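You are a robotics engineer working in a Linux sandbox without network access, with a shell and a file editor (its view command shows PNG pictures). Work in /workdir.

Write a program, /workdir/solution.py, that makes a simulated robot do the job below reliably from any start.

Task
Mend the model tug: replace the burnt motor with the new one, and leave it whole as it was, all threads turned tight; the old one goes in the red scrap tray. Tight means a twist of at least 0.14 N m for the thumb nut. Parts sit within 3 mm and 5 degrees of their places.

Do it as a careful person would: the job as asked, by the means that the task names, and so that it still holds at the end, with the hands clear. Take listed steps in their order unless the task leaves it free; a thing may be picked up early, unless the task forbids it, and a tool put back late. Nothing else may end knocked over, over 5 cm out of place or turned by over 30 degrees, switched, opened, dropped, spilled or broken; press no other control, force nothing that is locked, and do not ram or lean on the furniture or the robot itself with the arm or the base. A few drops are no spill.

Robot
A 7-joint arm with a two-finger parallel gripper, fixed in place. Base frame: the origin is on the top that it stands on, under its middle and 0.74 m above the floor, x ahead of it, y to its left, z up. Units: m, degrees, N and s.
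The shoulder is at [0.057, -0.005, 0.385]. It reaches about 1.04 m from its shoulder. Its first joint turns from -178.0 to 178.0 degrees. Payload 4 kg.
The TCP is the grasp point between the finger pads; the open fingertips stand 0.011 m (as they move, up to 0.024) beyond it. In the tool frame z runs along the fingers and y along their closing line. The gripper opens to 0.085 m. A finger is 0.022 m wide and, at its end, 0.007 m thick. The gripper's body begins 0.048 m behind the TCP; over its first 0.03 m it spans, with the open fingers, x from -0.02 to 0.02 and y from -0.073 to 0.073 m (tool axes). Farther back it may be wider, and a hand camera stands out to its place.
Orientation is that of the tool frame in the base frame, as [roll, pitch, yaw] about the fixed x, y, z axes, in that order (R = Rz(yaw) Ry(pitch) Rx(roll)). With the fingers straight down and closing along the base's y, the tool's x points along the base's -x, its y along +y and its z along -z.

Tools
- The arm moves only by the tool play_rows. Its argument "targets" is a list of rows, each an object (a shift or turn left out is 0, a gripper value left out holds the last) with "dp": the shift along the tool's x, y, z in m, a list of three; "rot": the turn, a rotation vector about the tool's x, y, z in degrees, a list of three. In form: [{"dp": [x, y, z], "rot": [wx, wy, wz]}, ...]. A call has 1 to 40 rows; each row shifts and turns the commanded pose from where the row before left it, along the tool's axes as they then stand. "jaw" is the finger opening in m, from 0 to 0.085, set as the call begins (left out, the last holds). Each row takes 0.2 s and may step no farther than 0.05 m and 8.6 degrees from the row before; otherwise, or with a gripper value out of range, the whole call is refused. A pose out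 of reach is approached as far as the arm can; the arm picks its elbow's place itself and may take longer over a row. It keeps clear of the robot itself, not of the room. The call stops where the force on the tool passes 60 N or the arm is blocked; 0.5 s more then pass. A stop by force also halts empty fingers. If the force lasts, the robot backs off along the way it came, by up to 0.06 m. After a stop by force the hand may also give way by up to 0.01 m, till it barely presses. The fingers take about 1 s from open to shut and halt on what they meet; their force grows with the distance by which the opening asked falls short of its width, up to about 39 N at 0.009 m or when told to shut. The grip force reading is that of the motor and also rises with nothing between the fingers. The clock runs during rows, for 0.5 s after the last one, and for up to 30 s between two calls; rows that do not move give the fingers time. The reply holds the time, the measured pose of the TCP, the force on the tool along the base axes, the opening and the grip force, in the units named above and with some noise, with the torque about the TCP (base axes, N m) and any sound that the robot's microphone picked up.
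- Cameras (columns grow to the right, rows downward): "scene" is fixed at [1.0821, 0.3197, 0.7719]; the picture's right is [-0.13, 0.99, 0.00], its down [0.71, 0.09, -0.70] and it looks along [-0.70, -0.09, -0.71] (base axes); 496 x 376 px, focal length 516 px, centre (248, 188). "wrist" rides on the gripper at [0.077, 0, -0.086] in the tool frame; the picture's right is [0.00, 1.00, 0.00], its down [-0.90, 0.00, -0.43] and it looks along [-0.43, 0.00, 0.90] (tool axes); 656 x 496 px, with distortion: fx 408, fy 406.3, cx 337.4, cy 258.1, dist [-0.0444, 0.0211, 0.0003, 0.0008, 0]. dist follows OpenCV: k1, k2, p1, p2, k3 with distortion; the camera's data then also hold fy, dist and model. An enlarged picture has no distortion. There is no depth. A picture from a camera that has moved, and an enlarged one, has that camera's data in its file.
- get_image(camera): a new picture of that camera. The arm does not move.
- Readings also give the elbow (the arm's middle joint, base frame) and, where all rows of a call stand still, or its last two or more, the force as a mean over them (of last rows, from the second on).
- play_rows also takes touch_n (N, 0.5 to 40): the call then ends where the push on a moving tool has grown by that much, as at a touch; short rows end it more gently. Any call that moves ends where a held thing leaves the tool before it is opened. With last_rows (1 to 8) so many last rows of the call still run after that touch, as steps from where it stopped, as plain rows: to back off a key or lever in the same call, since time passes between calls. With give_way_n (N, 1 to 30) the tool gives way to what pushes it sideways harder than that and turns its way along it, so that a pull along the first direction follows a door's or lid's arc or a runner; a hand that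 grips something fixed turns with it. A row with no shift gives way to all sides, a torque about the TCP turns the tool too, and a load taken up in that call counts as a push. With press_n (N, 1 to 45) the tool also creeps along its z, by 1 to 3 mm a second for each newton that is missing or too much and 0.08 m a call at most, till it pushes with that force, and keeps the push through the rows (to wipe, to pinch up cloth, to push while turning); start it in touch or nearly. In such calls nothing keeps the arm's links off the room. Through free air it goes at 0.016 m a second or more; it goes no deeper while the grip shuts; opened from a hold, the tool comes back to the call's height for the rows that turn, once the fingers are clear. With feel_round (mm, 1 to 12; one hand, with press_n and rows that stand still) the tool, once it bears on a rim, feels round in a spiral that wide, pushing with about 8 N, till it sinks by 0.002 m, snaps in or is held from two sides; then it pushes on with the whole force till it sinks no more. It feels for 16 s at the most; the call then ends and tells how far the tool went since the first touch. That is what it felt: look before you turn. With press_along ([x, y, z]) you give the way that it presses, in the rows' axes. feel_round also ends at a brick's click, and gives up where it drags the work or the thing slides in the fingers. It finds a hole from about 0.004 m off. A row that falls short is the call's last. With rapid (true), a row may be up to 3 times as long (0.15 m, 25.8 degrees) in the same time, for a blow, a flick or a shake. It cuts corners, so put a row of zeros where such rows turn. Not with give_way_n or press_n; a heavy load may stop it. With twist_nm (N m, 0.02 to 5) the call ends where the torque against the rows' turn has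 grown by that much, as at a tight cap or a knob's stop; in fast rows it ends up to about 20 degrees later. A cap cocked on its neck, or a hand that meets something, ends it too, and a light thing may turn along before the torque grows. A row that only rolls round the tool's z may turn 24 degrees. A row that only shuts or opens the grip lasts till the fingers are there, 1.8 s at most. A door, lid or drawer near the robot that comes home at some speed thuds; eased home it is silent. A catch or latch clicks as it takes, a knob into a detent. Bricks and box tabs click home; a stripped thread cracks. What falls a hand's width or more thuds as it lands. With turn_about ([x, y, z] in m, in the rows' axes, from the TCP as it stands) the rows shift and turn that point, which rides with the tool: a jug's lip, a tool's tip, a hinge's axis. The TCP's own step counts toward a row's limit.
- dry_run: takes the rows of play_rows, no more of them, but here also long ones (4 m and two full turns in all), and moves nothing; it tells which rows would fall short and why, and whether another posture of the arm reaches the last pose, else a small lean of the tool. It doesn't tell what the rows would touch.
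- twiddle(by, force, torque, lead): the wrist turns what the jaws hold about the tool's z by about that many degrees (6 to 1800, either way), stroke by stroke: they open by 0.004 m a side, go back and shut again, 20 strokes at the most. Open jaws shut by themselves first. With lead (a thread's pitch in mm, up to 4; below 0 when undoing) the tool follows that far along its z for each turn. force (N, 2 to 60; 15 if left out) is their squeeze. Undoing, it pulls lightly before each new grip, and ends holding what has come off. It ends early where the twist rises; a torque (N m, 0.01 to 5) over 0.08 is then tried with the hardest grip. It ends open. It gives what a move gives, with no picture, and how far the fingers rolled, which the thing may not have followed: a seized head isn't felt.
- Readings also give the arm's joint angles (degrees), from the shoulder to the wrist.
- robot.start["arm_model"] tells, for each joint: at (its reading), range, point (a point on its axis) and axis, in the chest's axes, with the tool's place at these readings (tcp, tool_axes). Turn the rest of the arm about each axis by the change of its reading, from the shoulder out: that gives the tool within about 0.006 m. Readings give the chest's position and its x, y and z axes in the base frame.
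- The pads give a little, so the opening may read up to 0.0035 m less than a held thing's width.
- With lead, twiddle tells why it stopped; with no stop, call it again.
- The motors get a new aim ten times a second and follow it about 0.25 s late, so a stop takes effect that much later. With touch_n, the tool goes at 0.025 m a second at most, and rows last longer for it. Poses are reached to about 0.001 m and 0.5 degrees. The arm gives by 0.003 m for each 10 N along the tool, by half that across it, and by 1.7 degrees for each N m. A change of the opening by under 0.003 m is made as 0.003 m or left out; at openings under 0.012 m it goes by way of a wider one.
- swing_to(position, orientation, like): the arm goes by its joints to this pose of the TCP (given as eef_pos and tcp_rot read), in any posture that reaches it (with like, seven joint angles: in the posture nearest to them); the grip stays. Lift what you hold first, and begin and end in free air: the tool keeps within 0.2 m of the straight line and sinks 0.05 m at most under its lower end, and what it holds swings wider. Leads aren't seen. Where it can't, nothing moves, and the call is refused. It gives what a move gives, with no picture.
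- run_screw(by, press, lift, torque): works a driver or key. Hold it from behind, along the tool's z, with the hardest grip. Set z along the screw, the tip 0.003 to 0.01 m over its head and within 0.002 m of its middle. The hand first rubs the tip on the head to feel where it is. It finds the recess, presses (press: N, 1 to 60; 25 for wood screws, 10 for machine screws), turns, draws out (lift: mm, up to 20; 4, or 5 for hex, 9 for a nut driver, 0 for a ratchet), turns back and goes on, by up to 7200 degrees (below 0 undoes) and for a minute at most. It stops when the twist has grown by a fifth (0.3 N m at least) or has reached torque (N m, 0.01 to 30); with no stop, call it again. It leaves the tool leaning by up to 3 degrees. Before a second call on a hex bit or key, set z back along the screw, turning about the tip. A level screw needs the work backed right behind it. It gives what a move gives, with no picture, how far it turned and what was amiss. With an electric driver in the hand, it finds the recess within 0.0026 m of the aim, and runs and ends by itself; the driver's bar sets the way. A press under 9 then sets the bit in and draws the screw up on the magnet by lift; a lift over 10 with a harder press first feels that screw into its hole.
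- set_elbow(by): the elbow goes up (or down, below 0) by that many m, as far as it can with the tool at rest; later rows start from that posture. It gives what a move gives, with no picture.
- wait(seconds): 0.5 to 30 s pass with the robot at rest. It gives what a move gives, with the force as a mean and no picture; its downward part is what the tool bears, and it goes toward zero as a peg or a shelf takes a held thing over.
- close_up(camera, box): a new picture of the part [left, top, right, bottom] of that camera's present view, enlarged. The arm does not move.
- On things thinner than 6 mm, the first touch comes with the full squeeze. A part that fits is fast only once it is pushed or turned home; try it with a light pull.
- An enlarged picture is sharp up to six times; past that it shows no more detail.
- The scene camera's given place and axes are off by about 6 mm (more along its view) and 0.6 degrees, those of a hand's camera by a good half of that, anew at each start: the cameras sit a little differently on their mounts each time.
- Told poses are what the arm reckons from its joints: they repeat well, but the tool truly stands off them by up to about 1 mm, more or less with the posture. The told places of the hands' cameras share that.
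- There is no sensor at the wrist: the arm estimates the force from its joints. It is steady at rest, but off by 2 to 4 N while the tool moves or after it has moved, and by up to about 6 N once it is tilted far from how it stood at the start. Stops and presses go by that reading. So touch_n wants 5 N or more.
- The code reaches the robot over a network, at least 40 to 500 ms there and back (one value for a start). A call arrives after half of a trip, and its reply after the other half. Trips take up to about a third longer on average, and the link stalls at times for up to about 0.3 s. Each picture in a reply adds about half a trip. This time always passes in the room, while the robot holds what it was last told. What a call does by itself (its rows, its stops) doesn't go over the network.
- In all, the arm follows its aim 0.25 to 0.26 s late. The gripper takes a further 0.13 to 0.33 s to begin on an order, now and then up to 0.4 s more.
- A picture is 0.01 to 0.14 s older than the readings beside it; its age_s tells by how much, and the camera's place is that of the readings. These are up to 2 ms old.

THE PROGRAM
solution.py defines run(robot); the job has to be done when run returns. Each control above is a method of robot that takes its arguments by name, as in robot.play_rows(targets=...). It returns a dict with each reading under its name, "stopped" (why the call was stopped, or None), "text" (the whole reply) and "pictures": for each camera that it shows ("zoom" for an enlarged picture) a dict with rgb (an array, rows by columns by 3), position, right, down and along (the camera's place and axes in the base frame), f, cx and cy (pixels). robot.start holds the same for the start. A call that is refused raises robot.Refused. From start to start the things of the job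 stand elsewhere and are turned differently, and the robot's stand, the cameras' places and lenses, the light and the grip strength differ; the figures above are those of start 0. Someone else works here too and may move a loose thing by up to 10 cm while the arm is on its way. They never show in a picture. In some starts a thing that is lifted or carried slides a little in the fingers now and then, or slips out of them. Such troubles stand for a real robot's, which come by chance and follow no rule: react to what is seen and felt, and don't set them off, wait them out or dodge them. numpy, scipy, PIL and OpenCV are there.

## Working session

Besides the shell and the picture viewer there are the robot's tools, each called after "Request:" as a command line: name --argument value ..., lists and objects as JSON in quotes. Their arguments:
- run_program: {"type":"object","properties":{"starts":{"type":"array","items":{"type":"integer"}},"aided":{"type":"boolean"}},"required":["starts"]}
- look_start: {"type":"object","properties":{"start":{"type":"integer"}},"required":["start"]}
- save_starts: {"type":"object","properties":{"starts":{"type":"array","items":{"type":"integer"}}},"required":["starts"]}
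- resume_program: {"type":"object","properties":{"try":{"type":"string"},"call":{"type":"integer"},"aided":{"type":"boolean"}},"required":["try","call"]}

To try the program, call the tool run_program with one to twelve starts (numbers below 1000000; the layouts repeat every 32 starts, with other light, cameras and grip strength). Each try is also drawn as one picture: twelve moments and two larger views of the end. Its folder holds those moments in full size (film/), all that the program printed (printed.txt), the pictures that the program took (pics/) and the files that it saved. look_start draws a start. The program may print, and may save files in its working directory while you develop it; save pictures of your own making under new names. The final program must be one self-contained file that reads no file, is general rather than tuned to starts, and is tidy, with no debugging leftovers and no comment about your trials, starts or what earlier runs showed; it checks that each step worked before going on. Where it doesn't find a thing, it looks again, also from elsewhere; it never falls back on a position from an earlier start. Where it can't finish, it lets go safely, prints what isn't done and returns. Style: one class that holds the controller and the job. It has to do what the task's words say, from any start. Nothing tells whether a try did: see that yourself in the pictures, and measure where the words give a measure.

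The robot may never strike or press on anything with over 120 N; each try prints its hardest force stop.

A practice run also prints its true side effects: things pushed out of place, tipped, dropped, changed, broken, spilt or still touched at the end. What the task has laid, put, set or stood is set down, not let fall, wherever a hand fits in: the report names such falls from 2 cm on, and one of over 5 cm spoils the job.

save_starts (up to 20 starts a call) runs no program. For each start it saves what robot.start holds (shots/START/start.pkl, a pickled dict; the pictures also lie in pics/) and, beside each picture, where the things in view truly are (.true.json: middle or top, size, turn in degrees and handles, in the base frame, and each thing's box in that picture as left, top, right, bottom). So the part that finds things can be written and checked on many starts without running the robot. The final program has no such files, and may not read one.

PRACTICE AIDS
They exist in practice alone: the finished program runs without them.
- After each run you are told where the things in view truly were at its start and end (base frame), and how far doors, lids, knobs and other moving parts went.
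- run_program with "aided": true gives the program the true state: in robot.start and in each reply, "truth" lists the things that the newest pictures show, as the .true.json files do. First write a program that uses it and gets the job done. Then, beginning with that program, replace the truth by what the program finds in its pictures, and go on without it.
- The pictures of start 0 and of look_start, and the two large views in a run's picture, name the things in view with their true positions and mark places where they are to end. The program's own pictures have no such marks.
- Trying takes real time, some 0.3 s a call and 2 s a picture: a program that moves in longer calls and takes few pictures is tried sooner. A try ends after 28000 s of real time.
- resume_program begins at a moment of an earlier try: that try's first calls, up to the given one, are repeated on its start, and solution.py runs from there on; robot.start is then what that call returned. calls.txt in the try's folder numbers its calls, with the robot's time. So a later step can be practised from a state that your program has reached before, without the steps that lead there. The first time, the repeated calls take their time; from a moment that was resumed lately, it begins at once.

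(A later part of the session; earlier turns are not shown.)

```bash
cd /workdir && sed -n 330,842p src/f_*.py
```

```text
        self.follow(name, view)
        tool = self.world[name] @ grip.at
        if distance(tool, planned) > 4 * MM or turn_between(tool, planned) > 6:
            raise InterruptedError(f"the {name} has moved")
        self.align(shifted(tool, hover))
        if self.lower(tool, (10, 10), way=way) > 1.5 * MM:
            self.move([shifted(tool, hover)])
            self.lose(name)
            raise InterruptedError(f"the fingers met something beside the {name}")
        self.align(tool)
        self.set_jaw(0.0)
        if abs(self.opening - grip.width) > 5 * MM:
            self.set_jaw(opening)
            self.move([shifted(tool, hover)])
            self.lose(name)
            raise InterruptedError(f"the fingers did not close on the {name}")
        score, at = track(self.look(), name, self.world[name], self.world)
        if score > SURE:
            self.relocate(name, at)
        self.take_up(name)
        if self.lift(UP * 0.015 if way is UP else hover, 3 * MM, 14):
            self.lower(tool, (14,), way=way)
            self.let_go(opening)
            self.move([shifted(tool, hover)])
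            raise InterruptedError(f"the {name} does not come up")
        self.shunned.pop()

    def put(self, name, parent, place):
        """Lines the held thing up, sets it down by feel, lets go and sees where it stands."""
        seated = parent == SEATS[name][0] and distance(place, SEATS[name][1]) < 0.01
        stations = np.multiply(STATIONS[name] if seated else (25,), MM)

        def tool(height):
            return raised(self.placed(parent, place), height) @ inverse(self.load[name])

        self.travel(tool(stations[0]))
        for height in stations:
            if self.lower(tool(height), (8, 8)) > 2 * MM:
                raise InterruptedError(f"the {name} met something on its way in")
            view = self.look()
            if parent and in_sight(view, parent, self.things()) > 0.2:
                self.follow(parent, view)
            if not self.follow_load(view) and seated:
                raise InterruptedError(f"the {name} can't be made out between the fingers")
            self.align(tool(height), 3 if seated else 1)
        floor = height_range(name, self.placed(parent, place))[0]
        drop = max(0.0, floor - lowest_tip(tool(0), self.width))
        short = self.lower(tool(drop), (8, 20) if seated else (7, 7), 0.004)
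        if short > (1.8 if seated else 5) * MM:
            self.bare &= np.linalg.norm(carry(self.board, CELLS) - tool(0)[:3, 3], axis=-1) > 0.05
            raise InterruptedError(f"the {name} stops {short / MM:.0f} mm short of its place")
        access = self.access(name, self.placed(parent, place), self.grip(), drop + MM)
        self.let_go(access[0] if access else self.width + 0.008)
        self.relocate(name, self.placed(parent, place))
        self.move([raised(self.aim, self.headroom(name, self.aim, self.width))])
        view = self.look()
        if parent:
            self.follow(parent, view)
        for other in self.group(name):
            self.follow(other, view)
        if not (parent or self.riders(name)):
            self.relocate(name, right_way_round([view], name, self.world[name], self.world))

    def drag(self, name):
        """Draws a thing that can't be gripped into the open, under the shut fingertips; tells if there was a way."""
        tool, shift = self.plan_drag(name)
        if tool is None:
            return False
        self.travel(raised(tool, RETREAT), 0.0)
        self.relocate(name, shifted(self.world[name], shift))
        self.lose(name)
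        if self.lower(tool, (8, 8), 0.004) < 3 * MM:
            self.move([raised(self.aim, -3 * MM)])
            self.move([shifted(self.aim, shift)], 0.004)
        self.move([raised(self.aim, RETREAT)])
        return True

    def plan_drag(self, name):
        """Where to press on a thing, and the shift along its level that gives it the most room."""
        form, at, others = PARTS[name].form, self.world[name], self.obstacles(name)
        shapes = [(PARTS[other].form, place) for other, place in others.items()] + self.fixtures + self.keep_out
        level = height_range(name, at)[0] - MM

        def room(shift):
            return min(gap(form, shifted(at, shift + UP * 0.05), *placed, 0.04) for placed in shapes)

        shifts = [length * pose(yaw=yaw)[:3, 0] for length, yaw in product((0.035, 0.07), range(0, 360, 20))]
        shifts = [shift for shift in shifts if room(shift) > room(0)
                  and borne(others, name, at[:3, 3] + shift, level, MM)
                  and all(self.fits(name, shifted(at, shift * share)) for share in (0.25, 0.5, 0.75, 1))]
        shifts.sort(key=lambda shift: 0.2 * abs(carry(inverse(self.board), at[:3, 3] + shift)[1]) - room(shift))
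        for shift, tool in product(shifts[:6], presses_for(name, at)):
            path = [shifted(tool, shift * k / 4 + UP * rise) for k in range(5) for rise in (0, 0.03, RETREAT)]
            if self.has_room([(hand_shapes(0)[1], each) for each in path], others, 2 * MM) and self.reaches([tool]):
                return tool, shift
        return None, None

    def make_way(self, name):
        """Gives the hand more room round a thing that it can't get at, and has it sought anew from another side."""
        for other in ("deckhouse", "clamp"):
            if other != name and other in self.world and self.is_at(other, "aside"):
                self.bring(other, "apart")
        self.keep_out = [(LEAFLET, self.board @ pose(y=0.02))]
        self.sides = self.sides[1:] + self.sides[:1]
        self.lose(name)

    def headroom(self, name, tool, width):
        """How far a tool has to rise for its fingers to be well above a thing."""
        top = max(height_range(other, self.world[other])[1] for other in self.group(name))
        return max(0.035, top + 0.015 - lowest_tip(tool, width))

    def take_up(self, name):
        self.load = {other: inverse(self.tool) @ self.world.pop(other) for other in self.group(name)}
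        self.held, self.width = name, self.opening

    def let_go(self, opening):
        self.world, self.held, self.load = self.things(), None, {}
        self.set_jaw(min(opening, 0.085))

    # ------------------------------------------------------------ the nuts

    def over_nut(self, name, height, yaw):
        """The tool's pose for turning a nut that stands so high on its stud.

        The light hull creeps along with the fingers, so they aim a little towards where it first stood.
        """
        x, y, z = self.seat_of(name)[:3, 3]
        back = np.clip((self.board @ SEATS[name][1])[:2, 3] - (x, y), -0.4 * MM, 0.4 * MM)
        return pose(*back + (x, y), z + height - 2 * MM + tip_reach(NUT_WIDTH), roll=180, yaw=yaw)

    def see_nut(self, name):
        """Measures the hull anew, and how far up its stud a nut stands."""
        view = self.look()
        self.follow("hull", view)
        score, at = best(refit([view], name, raised(self.seat_of(name), z * MM), self.world, (0.2, 0.2, 2, 0, 0, 0))
                         for z in (0, 2, 4, 6))
        if score < SURE:
            self.lose(name)
            raise InterruptedError(f"the {name} is not on its stud")
        self.world[name] = at
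        return at[2, 3] - self.seat_of(name)[2, 3]

    def straddle_nut(self, name):
        """Brings the open fingers down round a nut; returns how far up its stud it stands."""
        self.unwind()
        yaw = bearing(self.seat_of(name)[:3, 3] - SHOULDER) + np.clip(self.roll_now(), -120, 120)
        self.travel(self.over_nut(name, 0.035, yaw), NUT_OPENING)
        height = self.see_nut(name)
        self.align(self.over_nut(name, 0.035, yaw), 1)
        if self.lower(self.over_nut(name, height, yaw), (10, 10)) > 2 * MM:
            raise InterruptedError(f"the fingers met something beside the {name}")
        return height

    def grip_nut(self, name, height, joint, press):
        """Winds the open hand to an angle of the last joint, shuts it on a nut and bears down with press (N).

        Returns the nut's height, as reckoned from the turns so far unless the picture tells otherwise.
        """
        self.roll(self.joint - joint)
        seen = self.see_nut(name)
        height = np.clip(height, seen - 0.7 * MM, seen + 0.7 * MM)
        self.align(self.over_nut(name, height, twist(self.aim)), 2)
        self.set_jaw(0.0)
        if abs(self.opening - NUT_WIDTH) > 2.5 * MM:
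            self.set_jaw(NUT_OPENING)
            raise InterruptedError(f"the fingers did not close on the {name}")
        if press:
            self.move([raised(self.aim, -0.3 * MM * press)])
        return height

    def release_nut(self, press):
        if press:
            self.move([raised(self.aim, 0.3 * MM * press)], jaw=NUT_OPENING)
        self.set_jaw(NUT_OPENING)

    def pull_nut(self, name):
        """Tries the gripped nut with a light pull: holds it if it comes off, else lets it go; tells which."""
        start = self.tool
        self.take_up(name)
        if self.lift(UP * 0.008, 0.5 * MM, 7):
            self.lower(start, (10,))
            self.let_go(NUT_OPENING)
        return bool(self.held)

    def unscrew(self, name):
        """Turns a nut off its stud and ends holding it."""
        height = self.straddle_nut(name)
        height = height if height > MM else 0.0
        for _ in range(14):
            press = 10 if height < 0.5 * MM else 0
            height = self.grip_nut(name, height, -STROKE / 2, press) + STROKE / 360 * PITCH
            self.roll(-STROKE, PITCH)
            self.world[name] = raised(self.seat_of(name), min(height, THREAD))
            if height > THREAD + 0.1 * MM and self.pull_nut(name):
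                return
            self.release_nut(press)
        raise RuntimeError(f"the {name} does not come off")

    def screw_on(self, name):
        """Sets a nut on its stud and runs it down till it is nearly home."""
        self.bring(name, "seat")
        height = self.straddle_nut(name)
        height = THREAD if height > THREAD - MM else height
        if height < THREAD / 2:
            self.grip_nut(name, height, self.joint, 0)
            if self.pull_nut(name):
                self.put(name, *self.plan(name, None)[1:])
                self.lose(name)
                raise InterruptedError(f"the {name} slid down its stud without taking the thread")
        for _ in range(11):
            if height < 0.5 * MM:
                return
            height = self.grip_nut(name, height, STROKE / 2, 5)
            angle = np.clip(45 * ((height - 0.2 * MM) / PITCH * 8 // 1), 0, STROKE)
            self.roll(angle, PITCH)
            height -= angle / 360 * PITCH
            self.release_nut(5)
        self.bring(name, "aside")
        raise InterruptedError(f"the {name} does not take the thread")

    def tighten_nuts(self):
        """Tightens the nuts by turns till one is found tight already, since the clamp rocks on the motor."""
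        for visit, name in enumerate(["aft nut", "fore nut"] * 4):
            if self.tighten(name) < 90 and visit > 1:
                return
        raise RuntimeError("the nuts don't stay tight")

    def tighten(self, name):
        """Turns a nut in small steps till its corners prise the fingers apart; returns the angle.

        Against the full grip that takes some 0.3 N m, once the fingers lie on the nut's narrowest width.
        """
        height = self.straddle_nut(name)
        for stroke in range(4):
            self.grip_nut(name, height, STROKE / 2, 10)
            openings = [self.opening]
            for angle in range(13, STROKE, 13):
                self.roll(13, PITCH)
                openings.append(self.opening)
                low = np.flatnonzero(np.less(openings, min(openings) + 0.2 * MM))[-1]
                bedded = max(openings[:low + 1]) - openings[low] > 0.6 * MM
                if self.opening - openings[low] > (0.6 if bedded else 1.2) * MM:
                    self.release_nut(10)
                    return stroke * STROKE + angle
            self.release_nut(10)
        raise RuntimeError(f"the {name} turns without getting tight")

    # ------------------------------------------------------------ knowing where things are

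    def things(self):
        return self.world | {name: self.tool @ at for name, at in self.load.items()}

    def riders(self, name):
        """The things that stand on the hull or the deckhouse, and so move along with it."""
        things, (length, beam, low, high) = self.things(), DECKS.get(name, (0, 0, 0, 0))
        aboard = {other: (inverse(things[name]) @ things[other])[:3, 3]
                  for other in (self.load if name == self.held else self.world)}
        return [other for other, (x, y, z) in aboard.items() if abs(x) < length and abs(y) < beam and low < z < high]

    def group(self, name):
        """A thing and its riders, with their poses in its frame."""
        things = self.things()
        return {other: inverse(things[name]) @ things[other] for other in [name] + self.riders(name)}

    def relocate(self, name, at):
        self.world.update({other: at @ place for other, place in self.group(name).items()})

    def lose(self, name):
        group = self.group(name)
        self.missing[name] = (self.world[name], group)
        for other in group:
            del self.world[other]

    def look(self, camera="wrist"):
        view = develop(self.note(self.robot.get_image(camera=camera))["pictures"][camera], self.tool)
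        if camera == "wrist":
            view.at = view.told @ self.mount
            fingers = hand_shapes(round(self.opening / MM))[0]
            view.screens = [(fingers, self.tool, 1.5 * MM), (ROBOT_STAND, np.eye(4), 0)]
        return view

    def look_at(self, point, away, joint):
        """A view of a point from about so far away, with the last joint near an angle."""
        self.unwind()
        yaw = bearing(point - SHOULDER)
        tools = np.array([pose(*point, 0, tilt, yaw) @ pose(roll=180, yaw=joint + more) @ pose(z=-away - back)
                          for tilt, more, back in product(range(-30, 51, 10), range(-180, 180, 30), (0, 0.04, 0.08))])
        shapes = blockers(self.world, None) + [(ROBOT_STAND, np.eye(4), 0.015)]
        blind = [any(hidden(point[None], carry(tool, HAND_CAMERA), *placed)[0] for placed in shapes) for tool in tools]
        costs = (strain(tools, 55) + 0.4 * abs(wrap(last_joint(tools) - joint)) + 80 * np.array(blind)
                 + 500 * np.linalg.norm(tools[:, :3, 3] - point, axis=1))
        for index in np.argsort(costs)[:40]:
            if self.has_room([(hand_shapes(85)[1], tools[index])], self.world, 0.015) and self.reaches([tools[index]]):
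                with suppress(InterruptedError):
                    self.travel(tools[index], 0.085)
                break
        return self.look()

    def follow(self, name, view):
        """Measures anew a thing that should be about where it was."""
        score, at = track(view, name, self.world[name], self.things())
        if score < SURE:
            self.lose(name)
            raise InterruptedError(f"the {name} is not where it was")
        self.relocate(name, boss_right([view], name, at, self.things()) if name in STUDS else at)

    def follow_load(self, view):
        score, at = track_held(view, self.held, self.tool @ self.load[self.held], self.things())
        if score > SURE - 0.05:
            self.load = {other: inverse(self.tool) @ at @ place for other, place in self.group(self.held).items()}
        return score > SURE - 0.05

    def find_missing(self):
        for _ in range(12):
            if not self.missing:
                return
            self.locate(next(iter(self.missing)))
        raise RuntimeError("things keep going astray")

    def locate(self, name):
        """Seeks a thing where it last was, then farther and farther off, and makes sure of it from two sides."""
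        last, group = self.missing[name]
        size = np.linalg.norm(PARTS[name].form.high)
        for joint in self.sides:
            unseen, mistakes = self.hiding_places(last), []
            while len(unseen):
                view = self.look_at(unseen[0], 0.2, joint)
                shapes = [(form, at, 0.008) for form, at, _ in blockers(self.world, name) + view.screens]
                unseen = unseen[1:][~unblocked(view, unseen[1:], shapes, 60)]
                score, guess = best(found for found in self.sightings([view], name, (BOARD, self.board), last)
                                    if all(distance(found[1], wrong) > 0.015 for wrong in mistakes))
                if score < SURE - 0.05:
                    continue
                mistakes.append(guess)
                views = [self.look_at(guess[:3, 3], 0.06 + size, joint + turn) for turn in (50, -50)]
                area = PARTS[name].form, guess
                found = self.sightings(views, name, area, guess) + self.sightings(views[::-1], name, area)
                score, at = shake(views, name, *best(found), self.world)
                if score > SURE + 0.05:
                    at = right_way_round(views, name, at, self.world)
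                    del self.missing[name]
                    self.world.update({other: at @ place for other, place in (group | {name: np.eye(4)}).items()})
                    return self.review(views, name)
        raise RuntimeError(f"the {name} is nowhere to be seen")

    def hiding_places(self, last):
        """Free points on and round the board, beginning with the one where a thing last was."""
        points = carry(self.board, SEARCH_GRID)
        for placed in [(ROBOT_STAND, np.eye(4))] + [(PARTS[name].form, at) for name, at in self.world.items()]:
            points = points[clearance(points, *placed) > 0.008]
        first = at_height(last, np.clip(last[2, 3], 0.02, 0.08))[:3, 3]
        return np.r_[[first], points[np.argsort(np.linalg.norm(points - first, axis=1))]]

    def sightings(self, views, name, area, near=None):
        """Where a thing may be in some views: anywhere, fallen from a pose, or on its seat."""
        found = seek(views, name, self.world, area)
        if near is not None and PARTS[name].pinches:
            found.append(fallen(views, name, near, self.world))
        found = [(score, at) for score, at in found if not buried(name, at, self.fixtures)]
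        if name in SEATS and SEATS[name][0] in self.world and self.seat_is_free(name):
            found.append(refit(views, name, self.seat_of(name), self.world, IN_PLACE))
        return found

    def seat_is_free(self, name):
        return all(distance(at, self.seat_of(name)) > 0.004 for at in self.world.values())

    def review(self, views, found):
        """Checks the other things that some views should show."""
        for name in list(self.world):
            if name in self.world and name != found:
                view = max(views, key=lambda view: in_sight(view, name, self.world))
                if in_sight(view, name, self.world) > 0.5:
                    score, at = track(view, name, self.world[name], self.world)
                    if score < SURE - 0.05:
                        self.lose(name)
                    elif distance(at, self.world[name]) > 2 * MM:
                        self.relocate(name, at)

    # ------------------------------------------------------------ moving

    def note(self, reply):
        if "eef_pos" in reply:
            self.reply = reply
            self.tool = pose(*reply["eef_pos"], *reply["tcp_rot"])
            self.opening, self.joint = reply["opening"], reply["joint angles"][6]
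        return reply

    def play(self, rows, end, **options):
        """Plays rows that lead to a pose; tells whether a touch or twist that was watched for ended them."""
        for first in range(0, len(rows), 40):
            reply = self.note(self.robot.play_rows(targets=rows[first:first + 40], **options))
            stop, short = reply["stopped"], any(key.startswith("out of reach") for key in reply)
            if stop or short:
                break
        astray = distance(self.tool, end) > 0.008 or turn_between(self.tool, end) > 5
        if astray and not (stop or short):
            self.swing(self.tool, reply["joint angles"])
        self.aim = self.tool if stop or short or astray else end
        self.cramped |= astray and not stop
        if self.held and (self.opening < self.width - 0.004 or "left the tool" in (stop or "")):
            name = self.held
            self.let_go(self.width + 0.016)
            self.lose(name)
            self.note(self.robot.wait(seconds=1.5))
            raise InterruptedError(f"the {name} slipped out of the fingers")
        if stop and options.keys() & {"touch_n", "twist_nm"}:
            return True
        if stop or astray:
            raise InterruptedError(stop or "the arm did not get there")
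        return False

    def move(self, path, step=0.035, **options):
        return self.play(rows_along(self.aim, path, step, 8.0), path[-1], **options)

    def roll_now(self):
        """The tool's roll as last_joint reckons it, on the side to which the last joint is wound."""
        return self.joint + wrap(last_joint(self.tool) - self.joint)

    def roll(self, angle, pitch=0.0, **options):
        """Turns the tool about its axis, following a thread of this pitch."""
        count, sink = int(abs(angle) / 24) + 1, pitch * angle / 360
        return self.play([{"dp": [0, 0, float(sink / count)], "rot": [0, 0, float(angle / count)]}] * count,
                         self.aim @ pose(z=sink, yaw=angle), **options)

    def set_jaw(self, opening):
        self.play([{}], self.aim, jaw=float(opening))

    def travel(self, target, opening=None):
        """Goes straight up, across no higher than it takes to clear everything, and straight down.

        The fingers are set to the opening only once they are clear.
        """
        jaw = {} if opening is None else {"jaw": float(opening)}
        turn = abs(last_joint(target) - self.joint) + turn_between(self.aim, target) / 4
        way = between(self.aim, target, self.joint, int(max(distance(self.aim, target) / 0.03, turn / 15)) + 1)
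        shapes = [(hand_shapes(round(width / MM))[1], np.eye(4)) for width in (self.opening, *jaw.values())]
        shapes += [(PARTS[name].form, at) for name, at in self.load.items()]
        level = max(self.aim[2, 3], target[2, 3], 0.2 * bool(self.missing))
        for tool in way:
            level = next((z for z in np.arange(level, 0.28, 0.005) if self.has_room(
                [(form, at_height(tool, z) @ at) for form, at in shapes], self.world, 0.012)), level)
        if level > self.aim[2, 3] + MM:
            self.move([at_height(self.aim, level)])
        for stage in np.array_split(way, min(len(way), 1 + int(lean(inverse(self.aim) @ target) / 25))):
            self.move([at_height(tool, level) for tool in stage], **jaw)
            if lean(self.aim) < 155 or self.reply["elbow"][2] < 0.5:
                self.note(self.robot.set_elbow(by=0.3))
        if jaw and abs(self.opening - opening) > 0.003:
            self.set_jaw(opening)
        if level > target[2, 3] + MM:
            self.move([target])

    def swing(self, target, like):
        """Goes to a pose by the joints, into a posture like some angles; tells whether there was a way."""
        turn = Rotation.from_matrix(target[:3, :3]).as_euler("xyz", degrees=True)
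        with suppress(self.robot.Refused):
            self.note(self.robot.swing_to(position=target[:3, 3].tolist(), orientation=turn.tolist(), like=like))
            self.aim = self.tool
            return True
        return False

    def pass_mast(self):
        """Brings the arm to the front of the robot's mast if its forearm lies behind it."""
        elbow, end = np.array(self.reply["elbow"]), wrist(self.tool)
        if bearing(end) > 90 and wrap(bearing(SHOULDER + end - elbow) - bearing(MAST - elbow)) > 0:
            for reach, height, like in ROUND_THE_MAST:
                if not self.swing(pose(*SHOULDER, yaw=like[0]) @ pose(reach, 0, height, 180, 0, like[6]), like):
                    raise InterruptedError("the arm finds no way past its mast")
            self.cramped = True

    def unwind(self):
        """Swings the arm into its plain posture, high over the tug, if it is cramped or its wrist has turned over."""
        if self.cramped or abs(self.reply["joint angles"][4]) > 100:
            with suppress(InterruptedError):
                self.move([at_height(self.aim, 0.4)])
            self.cramped = False
            heading = float(bearing(self.board[:3, 3] - SHOULDER))
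            ahead = pose(*SHOULDER, yaw=heading)
            for tilt, yaw in product((0, 30, 55), (0, 60, -60)):
                home = ahead @ pose(0.44 + 0.0027 * tilt, 0, 0.015, 0, -tilt) @ pose(roll=180, yaw=yaw)
                if self.swing(home, [heading, 20, 0, 100, 0, 60 - tilt, yaw]):
                    return

    def align(self, target, times=3):
        """Steers by the measured pose till the tool stands at a target close by."""
        for _ in range(times):
            miss = target[:3, 3] - self.tool[:3, 3]
            if np.linalg.norm(miss * (1, 1, 0.5)) < 0.4 * MM and turn_between(target, self.tool) < 0.4:
                return
            self.aim = self.tool
            self.move([target], 0.01)

    def lower(self, target, forces, beyond=0.0, way=UP):
        """Sinks by feel as deep as a target, or a little beyond, pushing with each force in turn.

        It goes against the way out; returns how far is left.
        """
        def left():
            return (self.tool - target)[:3, 3] @ way

        for force in forces:
            end = shifted(self.aim, -way * (left() + beyond))
            if left() < 1.2 * MM or not self.move([end], 0.003 if beyond else 0.005, touch_n=force):
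                break
        return left()

    def lift(self, shift, step, force):
        """Draws the held thing out; tells whether it is held back."""
        return self.move([shifted(self.aim, shift)], step, touch_n=force)


def run(robot):
    TugMender(robot).run()
```

```bash
cd /workdir; cat dev/debug.py; cat dev/sc_elbow.py; cat dev/sc_1025.py; ls runs | tail -30
```

```text
# ======== DEV ONLY ========
import pickle, time, traceback, warnings; warnings.filterwarnings("ignore", "Gimbal")
np.set_printoptions(precision=1, suppress=True, linewidth=200)
_F = open('detail.txt', 'w'); _LOG = []; _S = {}
def det(*a): print('%6.1f' % _S['m'].reply['t'], *a, file=_F, flush=True)
def _rel(at):
    m = _S['m']; b = np.eye(4) if m.board is None else m.board
    if at is None: return None
    d = inverse(b) @ at
    return '(%.1f %.1f %.1f|%.1f %.1f %.1f)' % (*d[:3, 3] * 1000, *Rotation.from_matrix(d[:3, :3]).as_euler('xyz', degrees=True))
def _fmt(x):
    if isinstance(x, np.ndarray) and x.shape == (4, 4): return _rel(x)
    if isinstance(x, SimpleNamespace): return 'grip w%.0f c%.0f' % (x.width * 1000, getattr(x, 'cost', 0)) if hasattr(x, 'width') else '#%d' % x.n if hasattr(x, 'n') else '.'
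    if isinstance(x, (float, np.floating)): return '%.4g' % x
    if isinstance(x, (tuple, list)): return '[' + ' '.join(str(_fmt(y)) for y in x[:4]) + ']'
    if isinstance(x, dict): return ''
    return x
_NAMES = {'tug deckhouse': ('deckhouse', (0, 0, -0.0045)), 'thumb nut': ('nut', (0, 0, 0)), 'blue motor clamp': ('clamp', (0, 0, 0)), 'new motor': ('new motor', (0.0055, 0, 0)), 'burnt motor': ('burnt motor', (0.0055, 0, 0)), 'tug hull': ('hull', (0, 0, -0.062))}
def _wrap(owner, name, extra=None):
    f = owner[name] if isinstance(owner, dict) else getattr(owner, name)
    def g(*a, **k):
        t = time.process_time(); b = a if isinstance(owner, dict) else a[1:]
        if name == 'track' and _S.get('in'): return f(*a, **k)
        _S['in'] = name == 'seek'
        try: r = f(*a, **k); _S['in'] = False
        except BaseException as e:
            det(name, *map(_fmt, b), '!!', repr(e)[:150]); raise
        t = time.process_time() - t
        det(name, *map(_fmt, b), '->', _fmt(sorted(r, key=lambda g: -g[0])[:3] if name == 'seek' else r), extra(_S['m']) if extra else '', 'cpu%.0f' % t if t > 1.5 else ''); return r
    if isinstance(owner, dict): owner[name] = g
    else: setattr(owner, name, g)
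_look = TugMender.look
def _look2(m, camera='wrist'):
    r = m.note(m.robot.get_image(camera=camera)); real = m.robot
    m.robot = SimpleNamespace(get_image=lambda camera: r)
    try: v = _look(m, camera)
    finally: m.robot = real
    p = dict(r['pictures'][camera]); p['rgb'] = cv2.imencode('.png', p['rgb'])[1]; v.n = len(_LOG)
    _LOG.append(dict(tag='%.0f' % m.reply['t'], pic=p, p=m.tool[:3, 3], R=m.tool[:3, :3], o=m.opening, truth=r.get('truth'), things=m.things(), mount=m.mount, board=m.board, held=m.held))
    return v
TugMender.look = _look2
_note = TugMender.note
def _note2(m, r):
    _S['m'] = m; _note(m, r)
    if r.get('sound'): det('SOUND', r['sound'])
    if r.get('stopped') and 'as much as was asked' not in r['stopped']: det('STOP', r['stopped'][:120])
    if 'out of reach, approached as far as the arm can' in r: det('SHORT', r['out of reach, approached as far as the arm can'])
    return r
TugMender.note = _note2
_play = TugMender.play
def _play2(m, rows, end, **o):
    j = m.reply['joint angles']
    try: return _play(m, rows, end, **o)
    except InterruptedError as e:
        if 'get there' in str(e): det('ASTRAY', _rel(m.tool), 'wanted', _rel(end), 'rows', len(rows), j, m.reply['joint angles'], m.reply['text'][:300].replace('\n', ' '))
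        raise
TugMender.play = _play2
_roll = TugMender.roll
def _roll2(m, angle, *a, **k):
    r = _roll(m, angle, *a, **k)
    if angle == 13: _S.setdefault('seq', []).append('%.1f:%.2f' % (m.opening * 1000, m.reply['moment'][2]))
    return r
TugMender.roll = _roll2
for n in ('track', 'track_held', 'seek', 'find_tug', 'calibrate'): _wrap(globals(), n)
for n in ('plan', 'pick', 'put', 'see_nut', 'unscrew', 'locate', 'bring', 'lift', 'take_up', 'drag', 'plan_drag', 'swing'): _wrap(TugMender, n)
_wrap(TugMender, 'lower', lambda m: str(m.reply['wrist_force']))
_wrap(TugMender, 'tighten', lambda m: ' '.join(_S.pop('seq', [])))
_wrap(TugMender, 'travel', lambda m: 'j3 %.0f j5 %.0f j6 %.0f j7 %.0f pred %.0f' % (*[m.reply['joint angles'][k] for k in (2,4,5,6)], last_joint(m.tool)))
_reach = TugMender.reaches
def _reach2(m, tools):
    r = _reach(m, tools)
    if not r: det('unreachable', _fmt(tools))
    return r
TugMender.reaches = _reach2
def run(robot):
    m = TugMender(robot)
    try: (scenario(m) if 'scenario' in globals() else m.run())
    except Exception: traceback.print_exc(limit=-4)
    finally: pickle.dump(_LOG, open('log.pkl', 'wb')); print('t', m.reply['t'], 'pics', len(_LOG))
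def swivel(m):
    e=np.array(m.reply['elbow'])-SHOULDER; w=unit(wrist(m.tool)); up=unit(UP-w*w[2]); return np.degrees(np.arctan2(e@np.cross(up,w),e@up))
def arm_gap(m):
    B=inverse(m.board); s,e,w=carry(B,SHOULDER),carry(B,np.array(m.reply['elbow'])),carry(B,wrist(m.tool)+SHOULDER)
    k=np.linspace(0,1,20)[:,None]; P=np.r_[s+k*(e-s),e+k*(w-e)]
    Q=np.array([(x,.165+.193*t,.265*t) for x in np.linspace(-.25,.33,30) for t in np.linspace(0,1,20)])
    return 1000*(np.linalg.norm(P[:,None]-Q,axis=2).min()-0.046)
def scenario(m):
    m.board=H=pose(.51,-.143); m.world={'hull':H}; m.fixtures+=[(BOARD,H),(TABLE,H)]; m.keep_out=[(LEAFLET,H)]
    note=m.note
    def note2(r):
        note(r); print('   t%.0f lean %.0f z %.0f swivel %.0f elbow z %.2f gap %.0f'%(r['t'],180-lean(m.tool),m.tool[2,3]*1000,swivel(m),r['elbow'][2],arm_gap(m)),np.round(r['joint angles']).astype(int),(r['stopped'] or '')[:60]); return r
    m.note=note2
    P=lambda x,y,z,*a:H@pose(x*MM,y*MM,z*MM,*a)
    for t in (P(40,110,220,180,0,-4),P(41.6,110,94,180,0,45.8),P(41.6,110,94,180,0,-84),P(-66.2,119.1,85.8,180,-45,-45.4),P(-56,109,280,180,0,-5.4),
              P(88,0,156,180,0,64.8),P(83.5,18.4,130.5,180,-58,-75.4),P(16.9,110,63.8,180,32.2,0),P(-9.8,116.3,78.5,-162.5,30.8,-170.9),P(67.5,116.2,52.9,180,-58,-14.6),P(90,111,72,180,0,0)):
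        print('to',_rel(t))
        try: m.travel(t,0.037)
        except InterruptedError as e: print('!!',e)

BLIND=True
def scenario(m):
    m.mount=np.array([[0.9999968782313376, 0.002486880457440506, 0.00024280273800425615, -0.0008928690012503548], [-0.00248694707707237, 0.9999968698774407, 0.00027446230459730485, 0.001051251034486106], [-0.00024211942306031573, -0.0002750652853490731, 0.9999999328586346, -0.002083631077867883], [0.0, 0.0, 0.0, 1.0]]); m.board=H=np.array([[0.9999810445305836, -0.006157156772678467, 0.0, 0.5092485561941283], [0.006157156772678467, 0.9999810445305835, 0.0, -0.14368311762075353], [0.0, 0.0, 1.0, 0.0], [0.0, 0.0, 0.0, 1.0]])
    m.fixtures+=[(BOARD,H),(TABLE,H)]; m.keep_out=[(LEAFLET,H)]
    m.bare=(abs(CELLS[...,0])<.37)&(CELLS[...,1]>-.205)&(CELLS[...,1]<.145)&~((abs(CELLS[...,0])<.13)&(abs(CELLS[...,1])<.06))
    w=m.world; w['hull']=H
    for n in ('new motor','clamp'): w[n]=H@SEATS[n][1]
    w['deckhouse']=pose(0.513,-0.285,0.0355,yaw=-16)
    for n in ('wheelhouse','funnel'): w[n]=w['deckhouse']@SEATS[n][1]
    w['tray']=H@pose(.235,.05); w['burnt motor']=H@pose(.2375,.05,.024)
    w['fore nut']=H@pose(.0885,.002,.079); w['aft nut']=H@DECK_BERTHS['aft nut']
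    if BLIND:
        g=globals(); real=g['boss_right']; g['boss_right']=lambda views,name,at,world:at
        pull=m.pull_nut
        def pull2(name):
            g['boss_right']=real; r=pull(name); print('pull',r); return r
        m.pull_nut=pull2
    for step in (lambda:m.screw_on('fore nut'),lambda:m.screw_on('aft nut'),m.tighten_nuts): m.insist(step,4)
    m.stand_clear()
052_start1014
052_start1015
052_start1016
052_start1017
052_start1018
052_start1019
052_start1020
052_start1021
052_start1022
052_start1023
053_start1017
054_start1017
055_start1017
056_start1024
056_start1025
056_start1026
056_start1027
056_start1028
056_start1029
056_start1030
056_start1031
056_start1032
056_start1033
056_start1034
056_start1035
057_start1017
058_start1025
059_start1025
060_start1
061_start1
```

```bash
cd /workdir && cat dev/mock.py; cat dev/base.py dev/plain.py; cat dev/sc_toss.py dev/sc_drop.py; ls runs/056_start1025 ; head -30 runs/056_start1025/calls.txt | cut -c1-300
```

```text
exec(open('/workdir/dev/base.py').read())
def layout(s):
    T=json.load(open(glob.glob(f'/workdir/shots/{s}/pics/*scene.true.json')[0])); T=T if isinstance(T,list) else T.get('things',T)
    return truths({t['name']:t for t in T if 'centre' in t})
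def mender(s):
    st=geo.start(s); R=SimpleNamespace(start=st,Refused=KeyError); m=TugMender(R); tr=layout(s)
    H=at_height(tr['deckhouse'],0); m.board=H; m.world={'hull':H}
    for n,(p,seat) in SEATS.items():
        if n!='new motor': m.world[n]=m.world[p]@seat
    m.world['tray']=H@pose(.235,.05); m.world['new motor']=tr.get('new motor',H@pose(-.2,-.09,.02,yaw=50))
    m.fixtures+=[(BOARD,H),(TABLE,H)]; m.keep_out=[(LEAFLET,H)]
    m.bare=(abs(CELLS[...,0])<.37)&(CELLS[...,1]>-.205)&(CELLS[...,1]<.145)&~((abs(CELLS[...,0])<.13)&(abs(CELLS[...,1])<.06))
    m.reaches=lambda t:True; m.unwind=lambda:None; m.aim=m.tool=H@pose(z=.2,roll=180); m.joint=last_joint(m.tool)
    return m
def rel(m,at):
    d=inverse(m.board)@at; return '(%.0f %.0f %.0f|%.0f)'%(*d[:3,3]*1000,lean(d))
def bring(m,name,where,out):
    for k in range(6):
        if m.is_at(name,where): return True
        t=time.time(); mv=m.plan(name,where)
        if not mv:
            tool,sh=m.plan_drag(name)
            if tool is None: out.append('STUCK %.0fs'%(time.time()-t)); return False
            m.relocate(name,shifted(m.world[name],sh)); out.append('drag>%s t%.0f %.0fs'%(rel(m,m.world[name]),180-lean(tool),time.time()-t)); continue
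        g,parent,place=mv; a=m.world[name]@g.at; P=m.placed(parent,place); b=P@g.at
        out.append('%s>%s w%.0f c%.0f t%.0f/%.0f j%.0f/%.0f%s'%(name[:5],rel(m,P) if not parent else parent,g.width*1000,g.cost,180-lean(a),180-lean(b),last_joint(a),last_joint(b),' %.0fs'%(time.time()-t) if time.time()-t>1.5 else ''))
        m.relocate(name,P)
    out.append('LOOP'); return False
JOB=[('deckhouse','aside'),('fore nut','aside'),('aft nut','aside'),('clamp','aside'),('burnt motor','tray'),('new motor','seat'),('clamp','seat'),('fore nut','seat'),('aft nut','seat'),('deckhouse','seat')]
if __name__=='__main__' and len(sys.argv)>1: exec(sys.argv[1])
import sys, pickle, time, json, glob; sys.path.insert(0,'/workdir/dev')
import geo
for f in sorted(glob.glob('/workdir/src/[a-f]_*.py')): exec(compile(open(f).read(),f,'exec'))
np.set_printoptions(precision=2, suppress=True, linewidth=170)
NAMES={'tug hull':('hull',(0,0,-0.062)),'tug deckhouse':('deckhouse',(0,0,-0.0045)),'tug wheelhouse':('wheelhouse',(0,0,-0.0025)),'yellow funnel':('funnel',(0,0,0)),'thumb nut':('fore nut',(0,0,0)),"thumb nut'":('aft nut',(0,0,0)),'blue motor clamp':('clamp',(0,0,0)),'new motor':('new motor',(0.0055,0,0)),'burnt motor':('burnt motor',(0.0055,0,0)),'red scrap tray':('tray',(0,0,-0.021))}
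def truths(tr):
    if not tr: return {}
    if isinstance(tr,list):
        d={}
        for t in tr: d[t['name']+"'"*(t['name'] in d)]=t
        tr=d
    return {m:pose(*tr[n]['centre'],yaw=tr[n]['yaw'])@pose(*off) for n,(m,off) in NAMES.items() if n in tr and 'centre' in tr[n]}
def logview(l):
    v=mkview(l); v.at=v.told@l['mount']; v.things=l['things']; v.board=l['board']; v.held=l['held']; return v
def mkview(l):
    T=np.eye(4); T[:3,:3]=l['R']; T[:3,3]=l['p']; v=develop(l['pic'],T)
    v.screens=[(hand_shapes(round(l['o']*1000))[0],T,0.0015),(ROBOT_STAND,np.eye(4),0)]; v.tag=l['tag']; v.truth=truths(l['truth']); v.o=l['o']
    return v
def draw(v,items,sc=2):
    im=cv2.resize(v.rgb[...,::-1].astype(np.uint8),None,fx=sc,fy=sc,interpolation=cv2.INTER_CUBIC)
    for form,at,others in items:
        i=seen_edges(v,form,at,others)
        for p in project(v,carry(at,form.rim[i])): cv2.circle(im,tuple(np.round(((p+0.5)*sc-0.5)*16).astype(int)),12,(255,0,255),-1,16,4)
    return im
def montage(ims,n):
    h=max(i.shape[0] for i in ims); w=max(i.shape[1] for i in ims); o=[np.pad(i,((0,h-i.shape[0]),(0,w-i.shape[1]),(0,0))) for i in ims]
    while len(o)%n: o.append(o[0]*0)
    cv2.imwrite('/workdir/view/a.png',np.vstack([np.hstack(o[i:i+n]) for i in range(0,len(o),n)]))
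def err(a,b):
    d=inverse(b)@a; return np.r_[d[:3,3]*1000,Rotation.from_matrix(d[:3,:3]).as_rotvec(degrees=True)]
def setview(e):
    l=dict(e['l']); l['pic']=dict(l['pic'])
    if l['pic']['rgb'].ndim<3: l['pic']['rgb']=cv2.imdecode(l['pic']['rgb'],1)
    v=mkview(l); v.at=v.told@e['mount']; return v
exec(open('/workdir/dev/base.py').read())
def layout(s):
    T=json.load(open(glob.glob(f'/workdir/shots/{s}/pics/*scene.true.json')[0])); T=T if isinstance(T,list) else T.get('things',T)
    return truths({t['name']:t for t in T if 'centre' in t})
CAM=np.eye(4); CAM[:3,:3]=Rotation.from_matrix(np.array([[0,1,0],[-.9,0,-.43],[-.43,0,.9]]).T).as_matrix(); CAM[:3,3]=HAND_CAMERA
def plain(run,n,o=33,mount=np.eye(4)):
    c=geo.load(f'/workdir/runs/{run}/pics/{n:03d}_wrist.png'); v=develop(c,np.eye(4)); v.tool=v.told@inverse(CAM); v.at=v.told@mount
    v.screens=[(hand_shapes(o)[0],v.tool,0.0015)]; v.n=n; return v
def numbers(run): return sorted(int(f.split('/')[-1].split('_')[0]) for f in glob.glob(f'/workdir/runs/{run}/pics/*wrist.png'))
def calib(run):
    H=at_height(layout(int(run.split('start')[1])%32)['deckhouse'],0); vs=[plain(run,n,85) for n in numbers(run)[1:5]]
    return calibrate(vs,find_tug(vs[0],H)[1])
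def scenario(m):
    """lets parts fall at random over the hull, several times, and recovers them"""
    rng=np.random.default_rng(int(abs(sum(m.robot.start['joint angles']))*10)+int(m.robot.start['pictures']['scene']['rgb'].sum()%1000)+SEED)
    def toss(name,x,y,z):
        mv=m.plan(name,'aside'); m.pick(name,mv[0])
        goal=turned(m.things()[name],rng.uniform(-25,25)); goal[:3,3]=carry(m.board,np.array([x,y,z]))
        m.travel(goal@inverse(m.load[name])); det('DROP',name,_rel(m.things()[name]))
        m.let_go(m.width+0.012); m.lose(name); m.robot.wait(seconds=1.5); m.find_missing()
        print(name,_rel(m.world[name]),end=' '); t=m.reply['t']
        m.bring(name,'aside'); print('ok %.0fs'%(m.reply['t']-t))
    u=rng.uniform; side=lambda:rng.choice([-1,1])
    m.insist(m.survey,4); m.move_deckhouse('aside'); m.bring('fore nut','aside')
    try:
        for k in range(3): toss('fore nut',u(-.1,.1),side()*u(0.01,.06),.135)
    except RuntimeError as e: print('FAIL',e); m.missing.clear()
    if m.held: return m.stand_clear()
    m.bring('aft nut','aside'); m.bring('clamp','aside')
    try:
        for k in range(2): toss('clamp',u(-.1,.1),side()*u(.045,.09),.135)
    except RuntimeError as e: print('FAIL',e)
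    m.stand_clear()
SEED=0
def scenario(m):
    """opens the jaws in mid-carry on a few legs, to test the recovery"""
    rng=np.random.default_rng(int(abs(sum(m.robot.start['joint angles']))*10)+int(m.robot.start['pictures']['scene']['rgb'].sum()%1000)+SEED)
    todo=[LEGS[i] for i in rng.permutation(len(LEGS))[:COUNT]]; print('drops',todo)
    state={}; put=m.put; move=m.move
    def put2(name,parent,place):
        seated=parent==SEATS[name][0] and distance(place,SEATS[name][1])<0.01
        leg=(name,'in' if seated else 'out')
        if leg in todo: todo.remove(leg); state['armed']=rng.uniform(0.05,0.95)
        return put(name,parent,place)
    def move2(path,step=0.035,**o):
        if 'armed' in state and m.held and len(path)>1:
            k=int(state.pop('armed')*len(path))
            if k: move(path[:k],step)
            det('DROP',m.held,_rel(m.things()[m.held])); w=m.width
            move(path[k:k+2],step,jaw=min(0.085,w+0.012)); m.robot.wait(seconds=0.5); m.set_jaw(0.0)
        return move(path,step,**o)
    m.put,m.move=put2,move2
    m.run()
SEED=0; COUNT=3
LEGS=[('fore nut','out'),('aft nut','out'),('clamp','out'),('burnt motor','out'),('new motor','in'),('clamp','in'),('fore nut','in'),('aft nut','in'),('deckhouse','out'),('deckhouse','in')]
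calls.txt
film
film.png
pics
printed.txt
solution.py
1 0.2 s get_image
2 9.8 s play_rows
3 10.7 s play_rows
4 11.1 s get_image
5 18.7 s play_rows
6 20.3 s play_rows
7 20.6 s get_image
8 27.2 s play_rows
9 27.5 s get_image
10 30.9 s play_rows
11 31.3 s get_image
12 60.4 s dry_run
13 61.4 s play_rows
14 63.8 s play_rows
15 64.1 s get_image
16 67.3 s dry_run
17 70.2 s play_rows
18 71.7 s play_rows
19 72.0 s get_image
20 72.6 s dry_run
21 73.9 s play_rows
22 77.9 s play_rows
23 79.1 s play_rows
24 79.4 s get_image
25 85.6 s dry_run
26 87.2 s play_rows
27 91.0 s play_rows
28 91.3 s get_image
29 100.2 s dry_run
30 103.1 s play_rows
```

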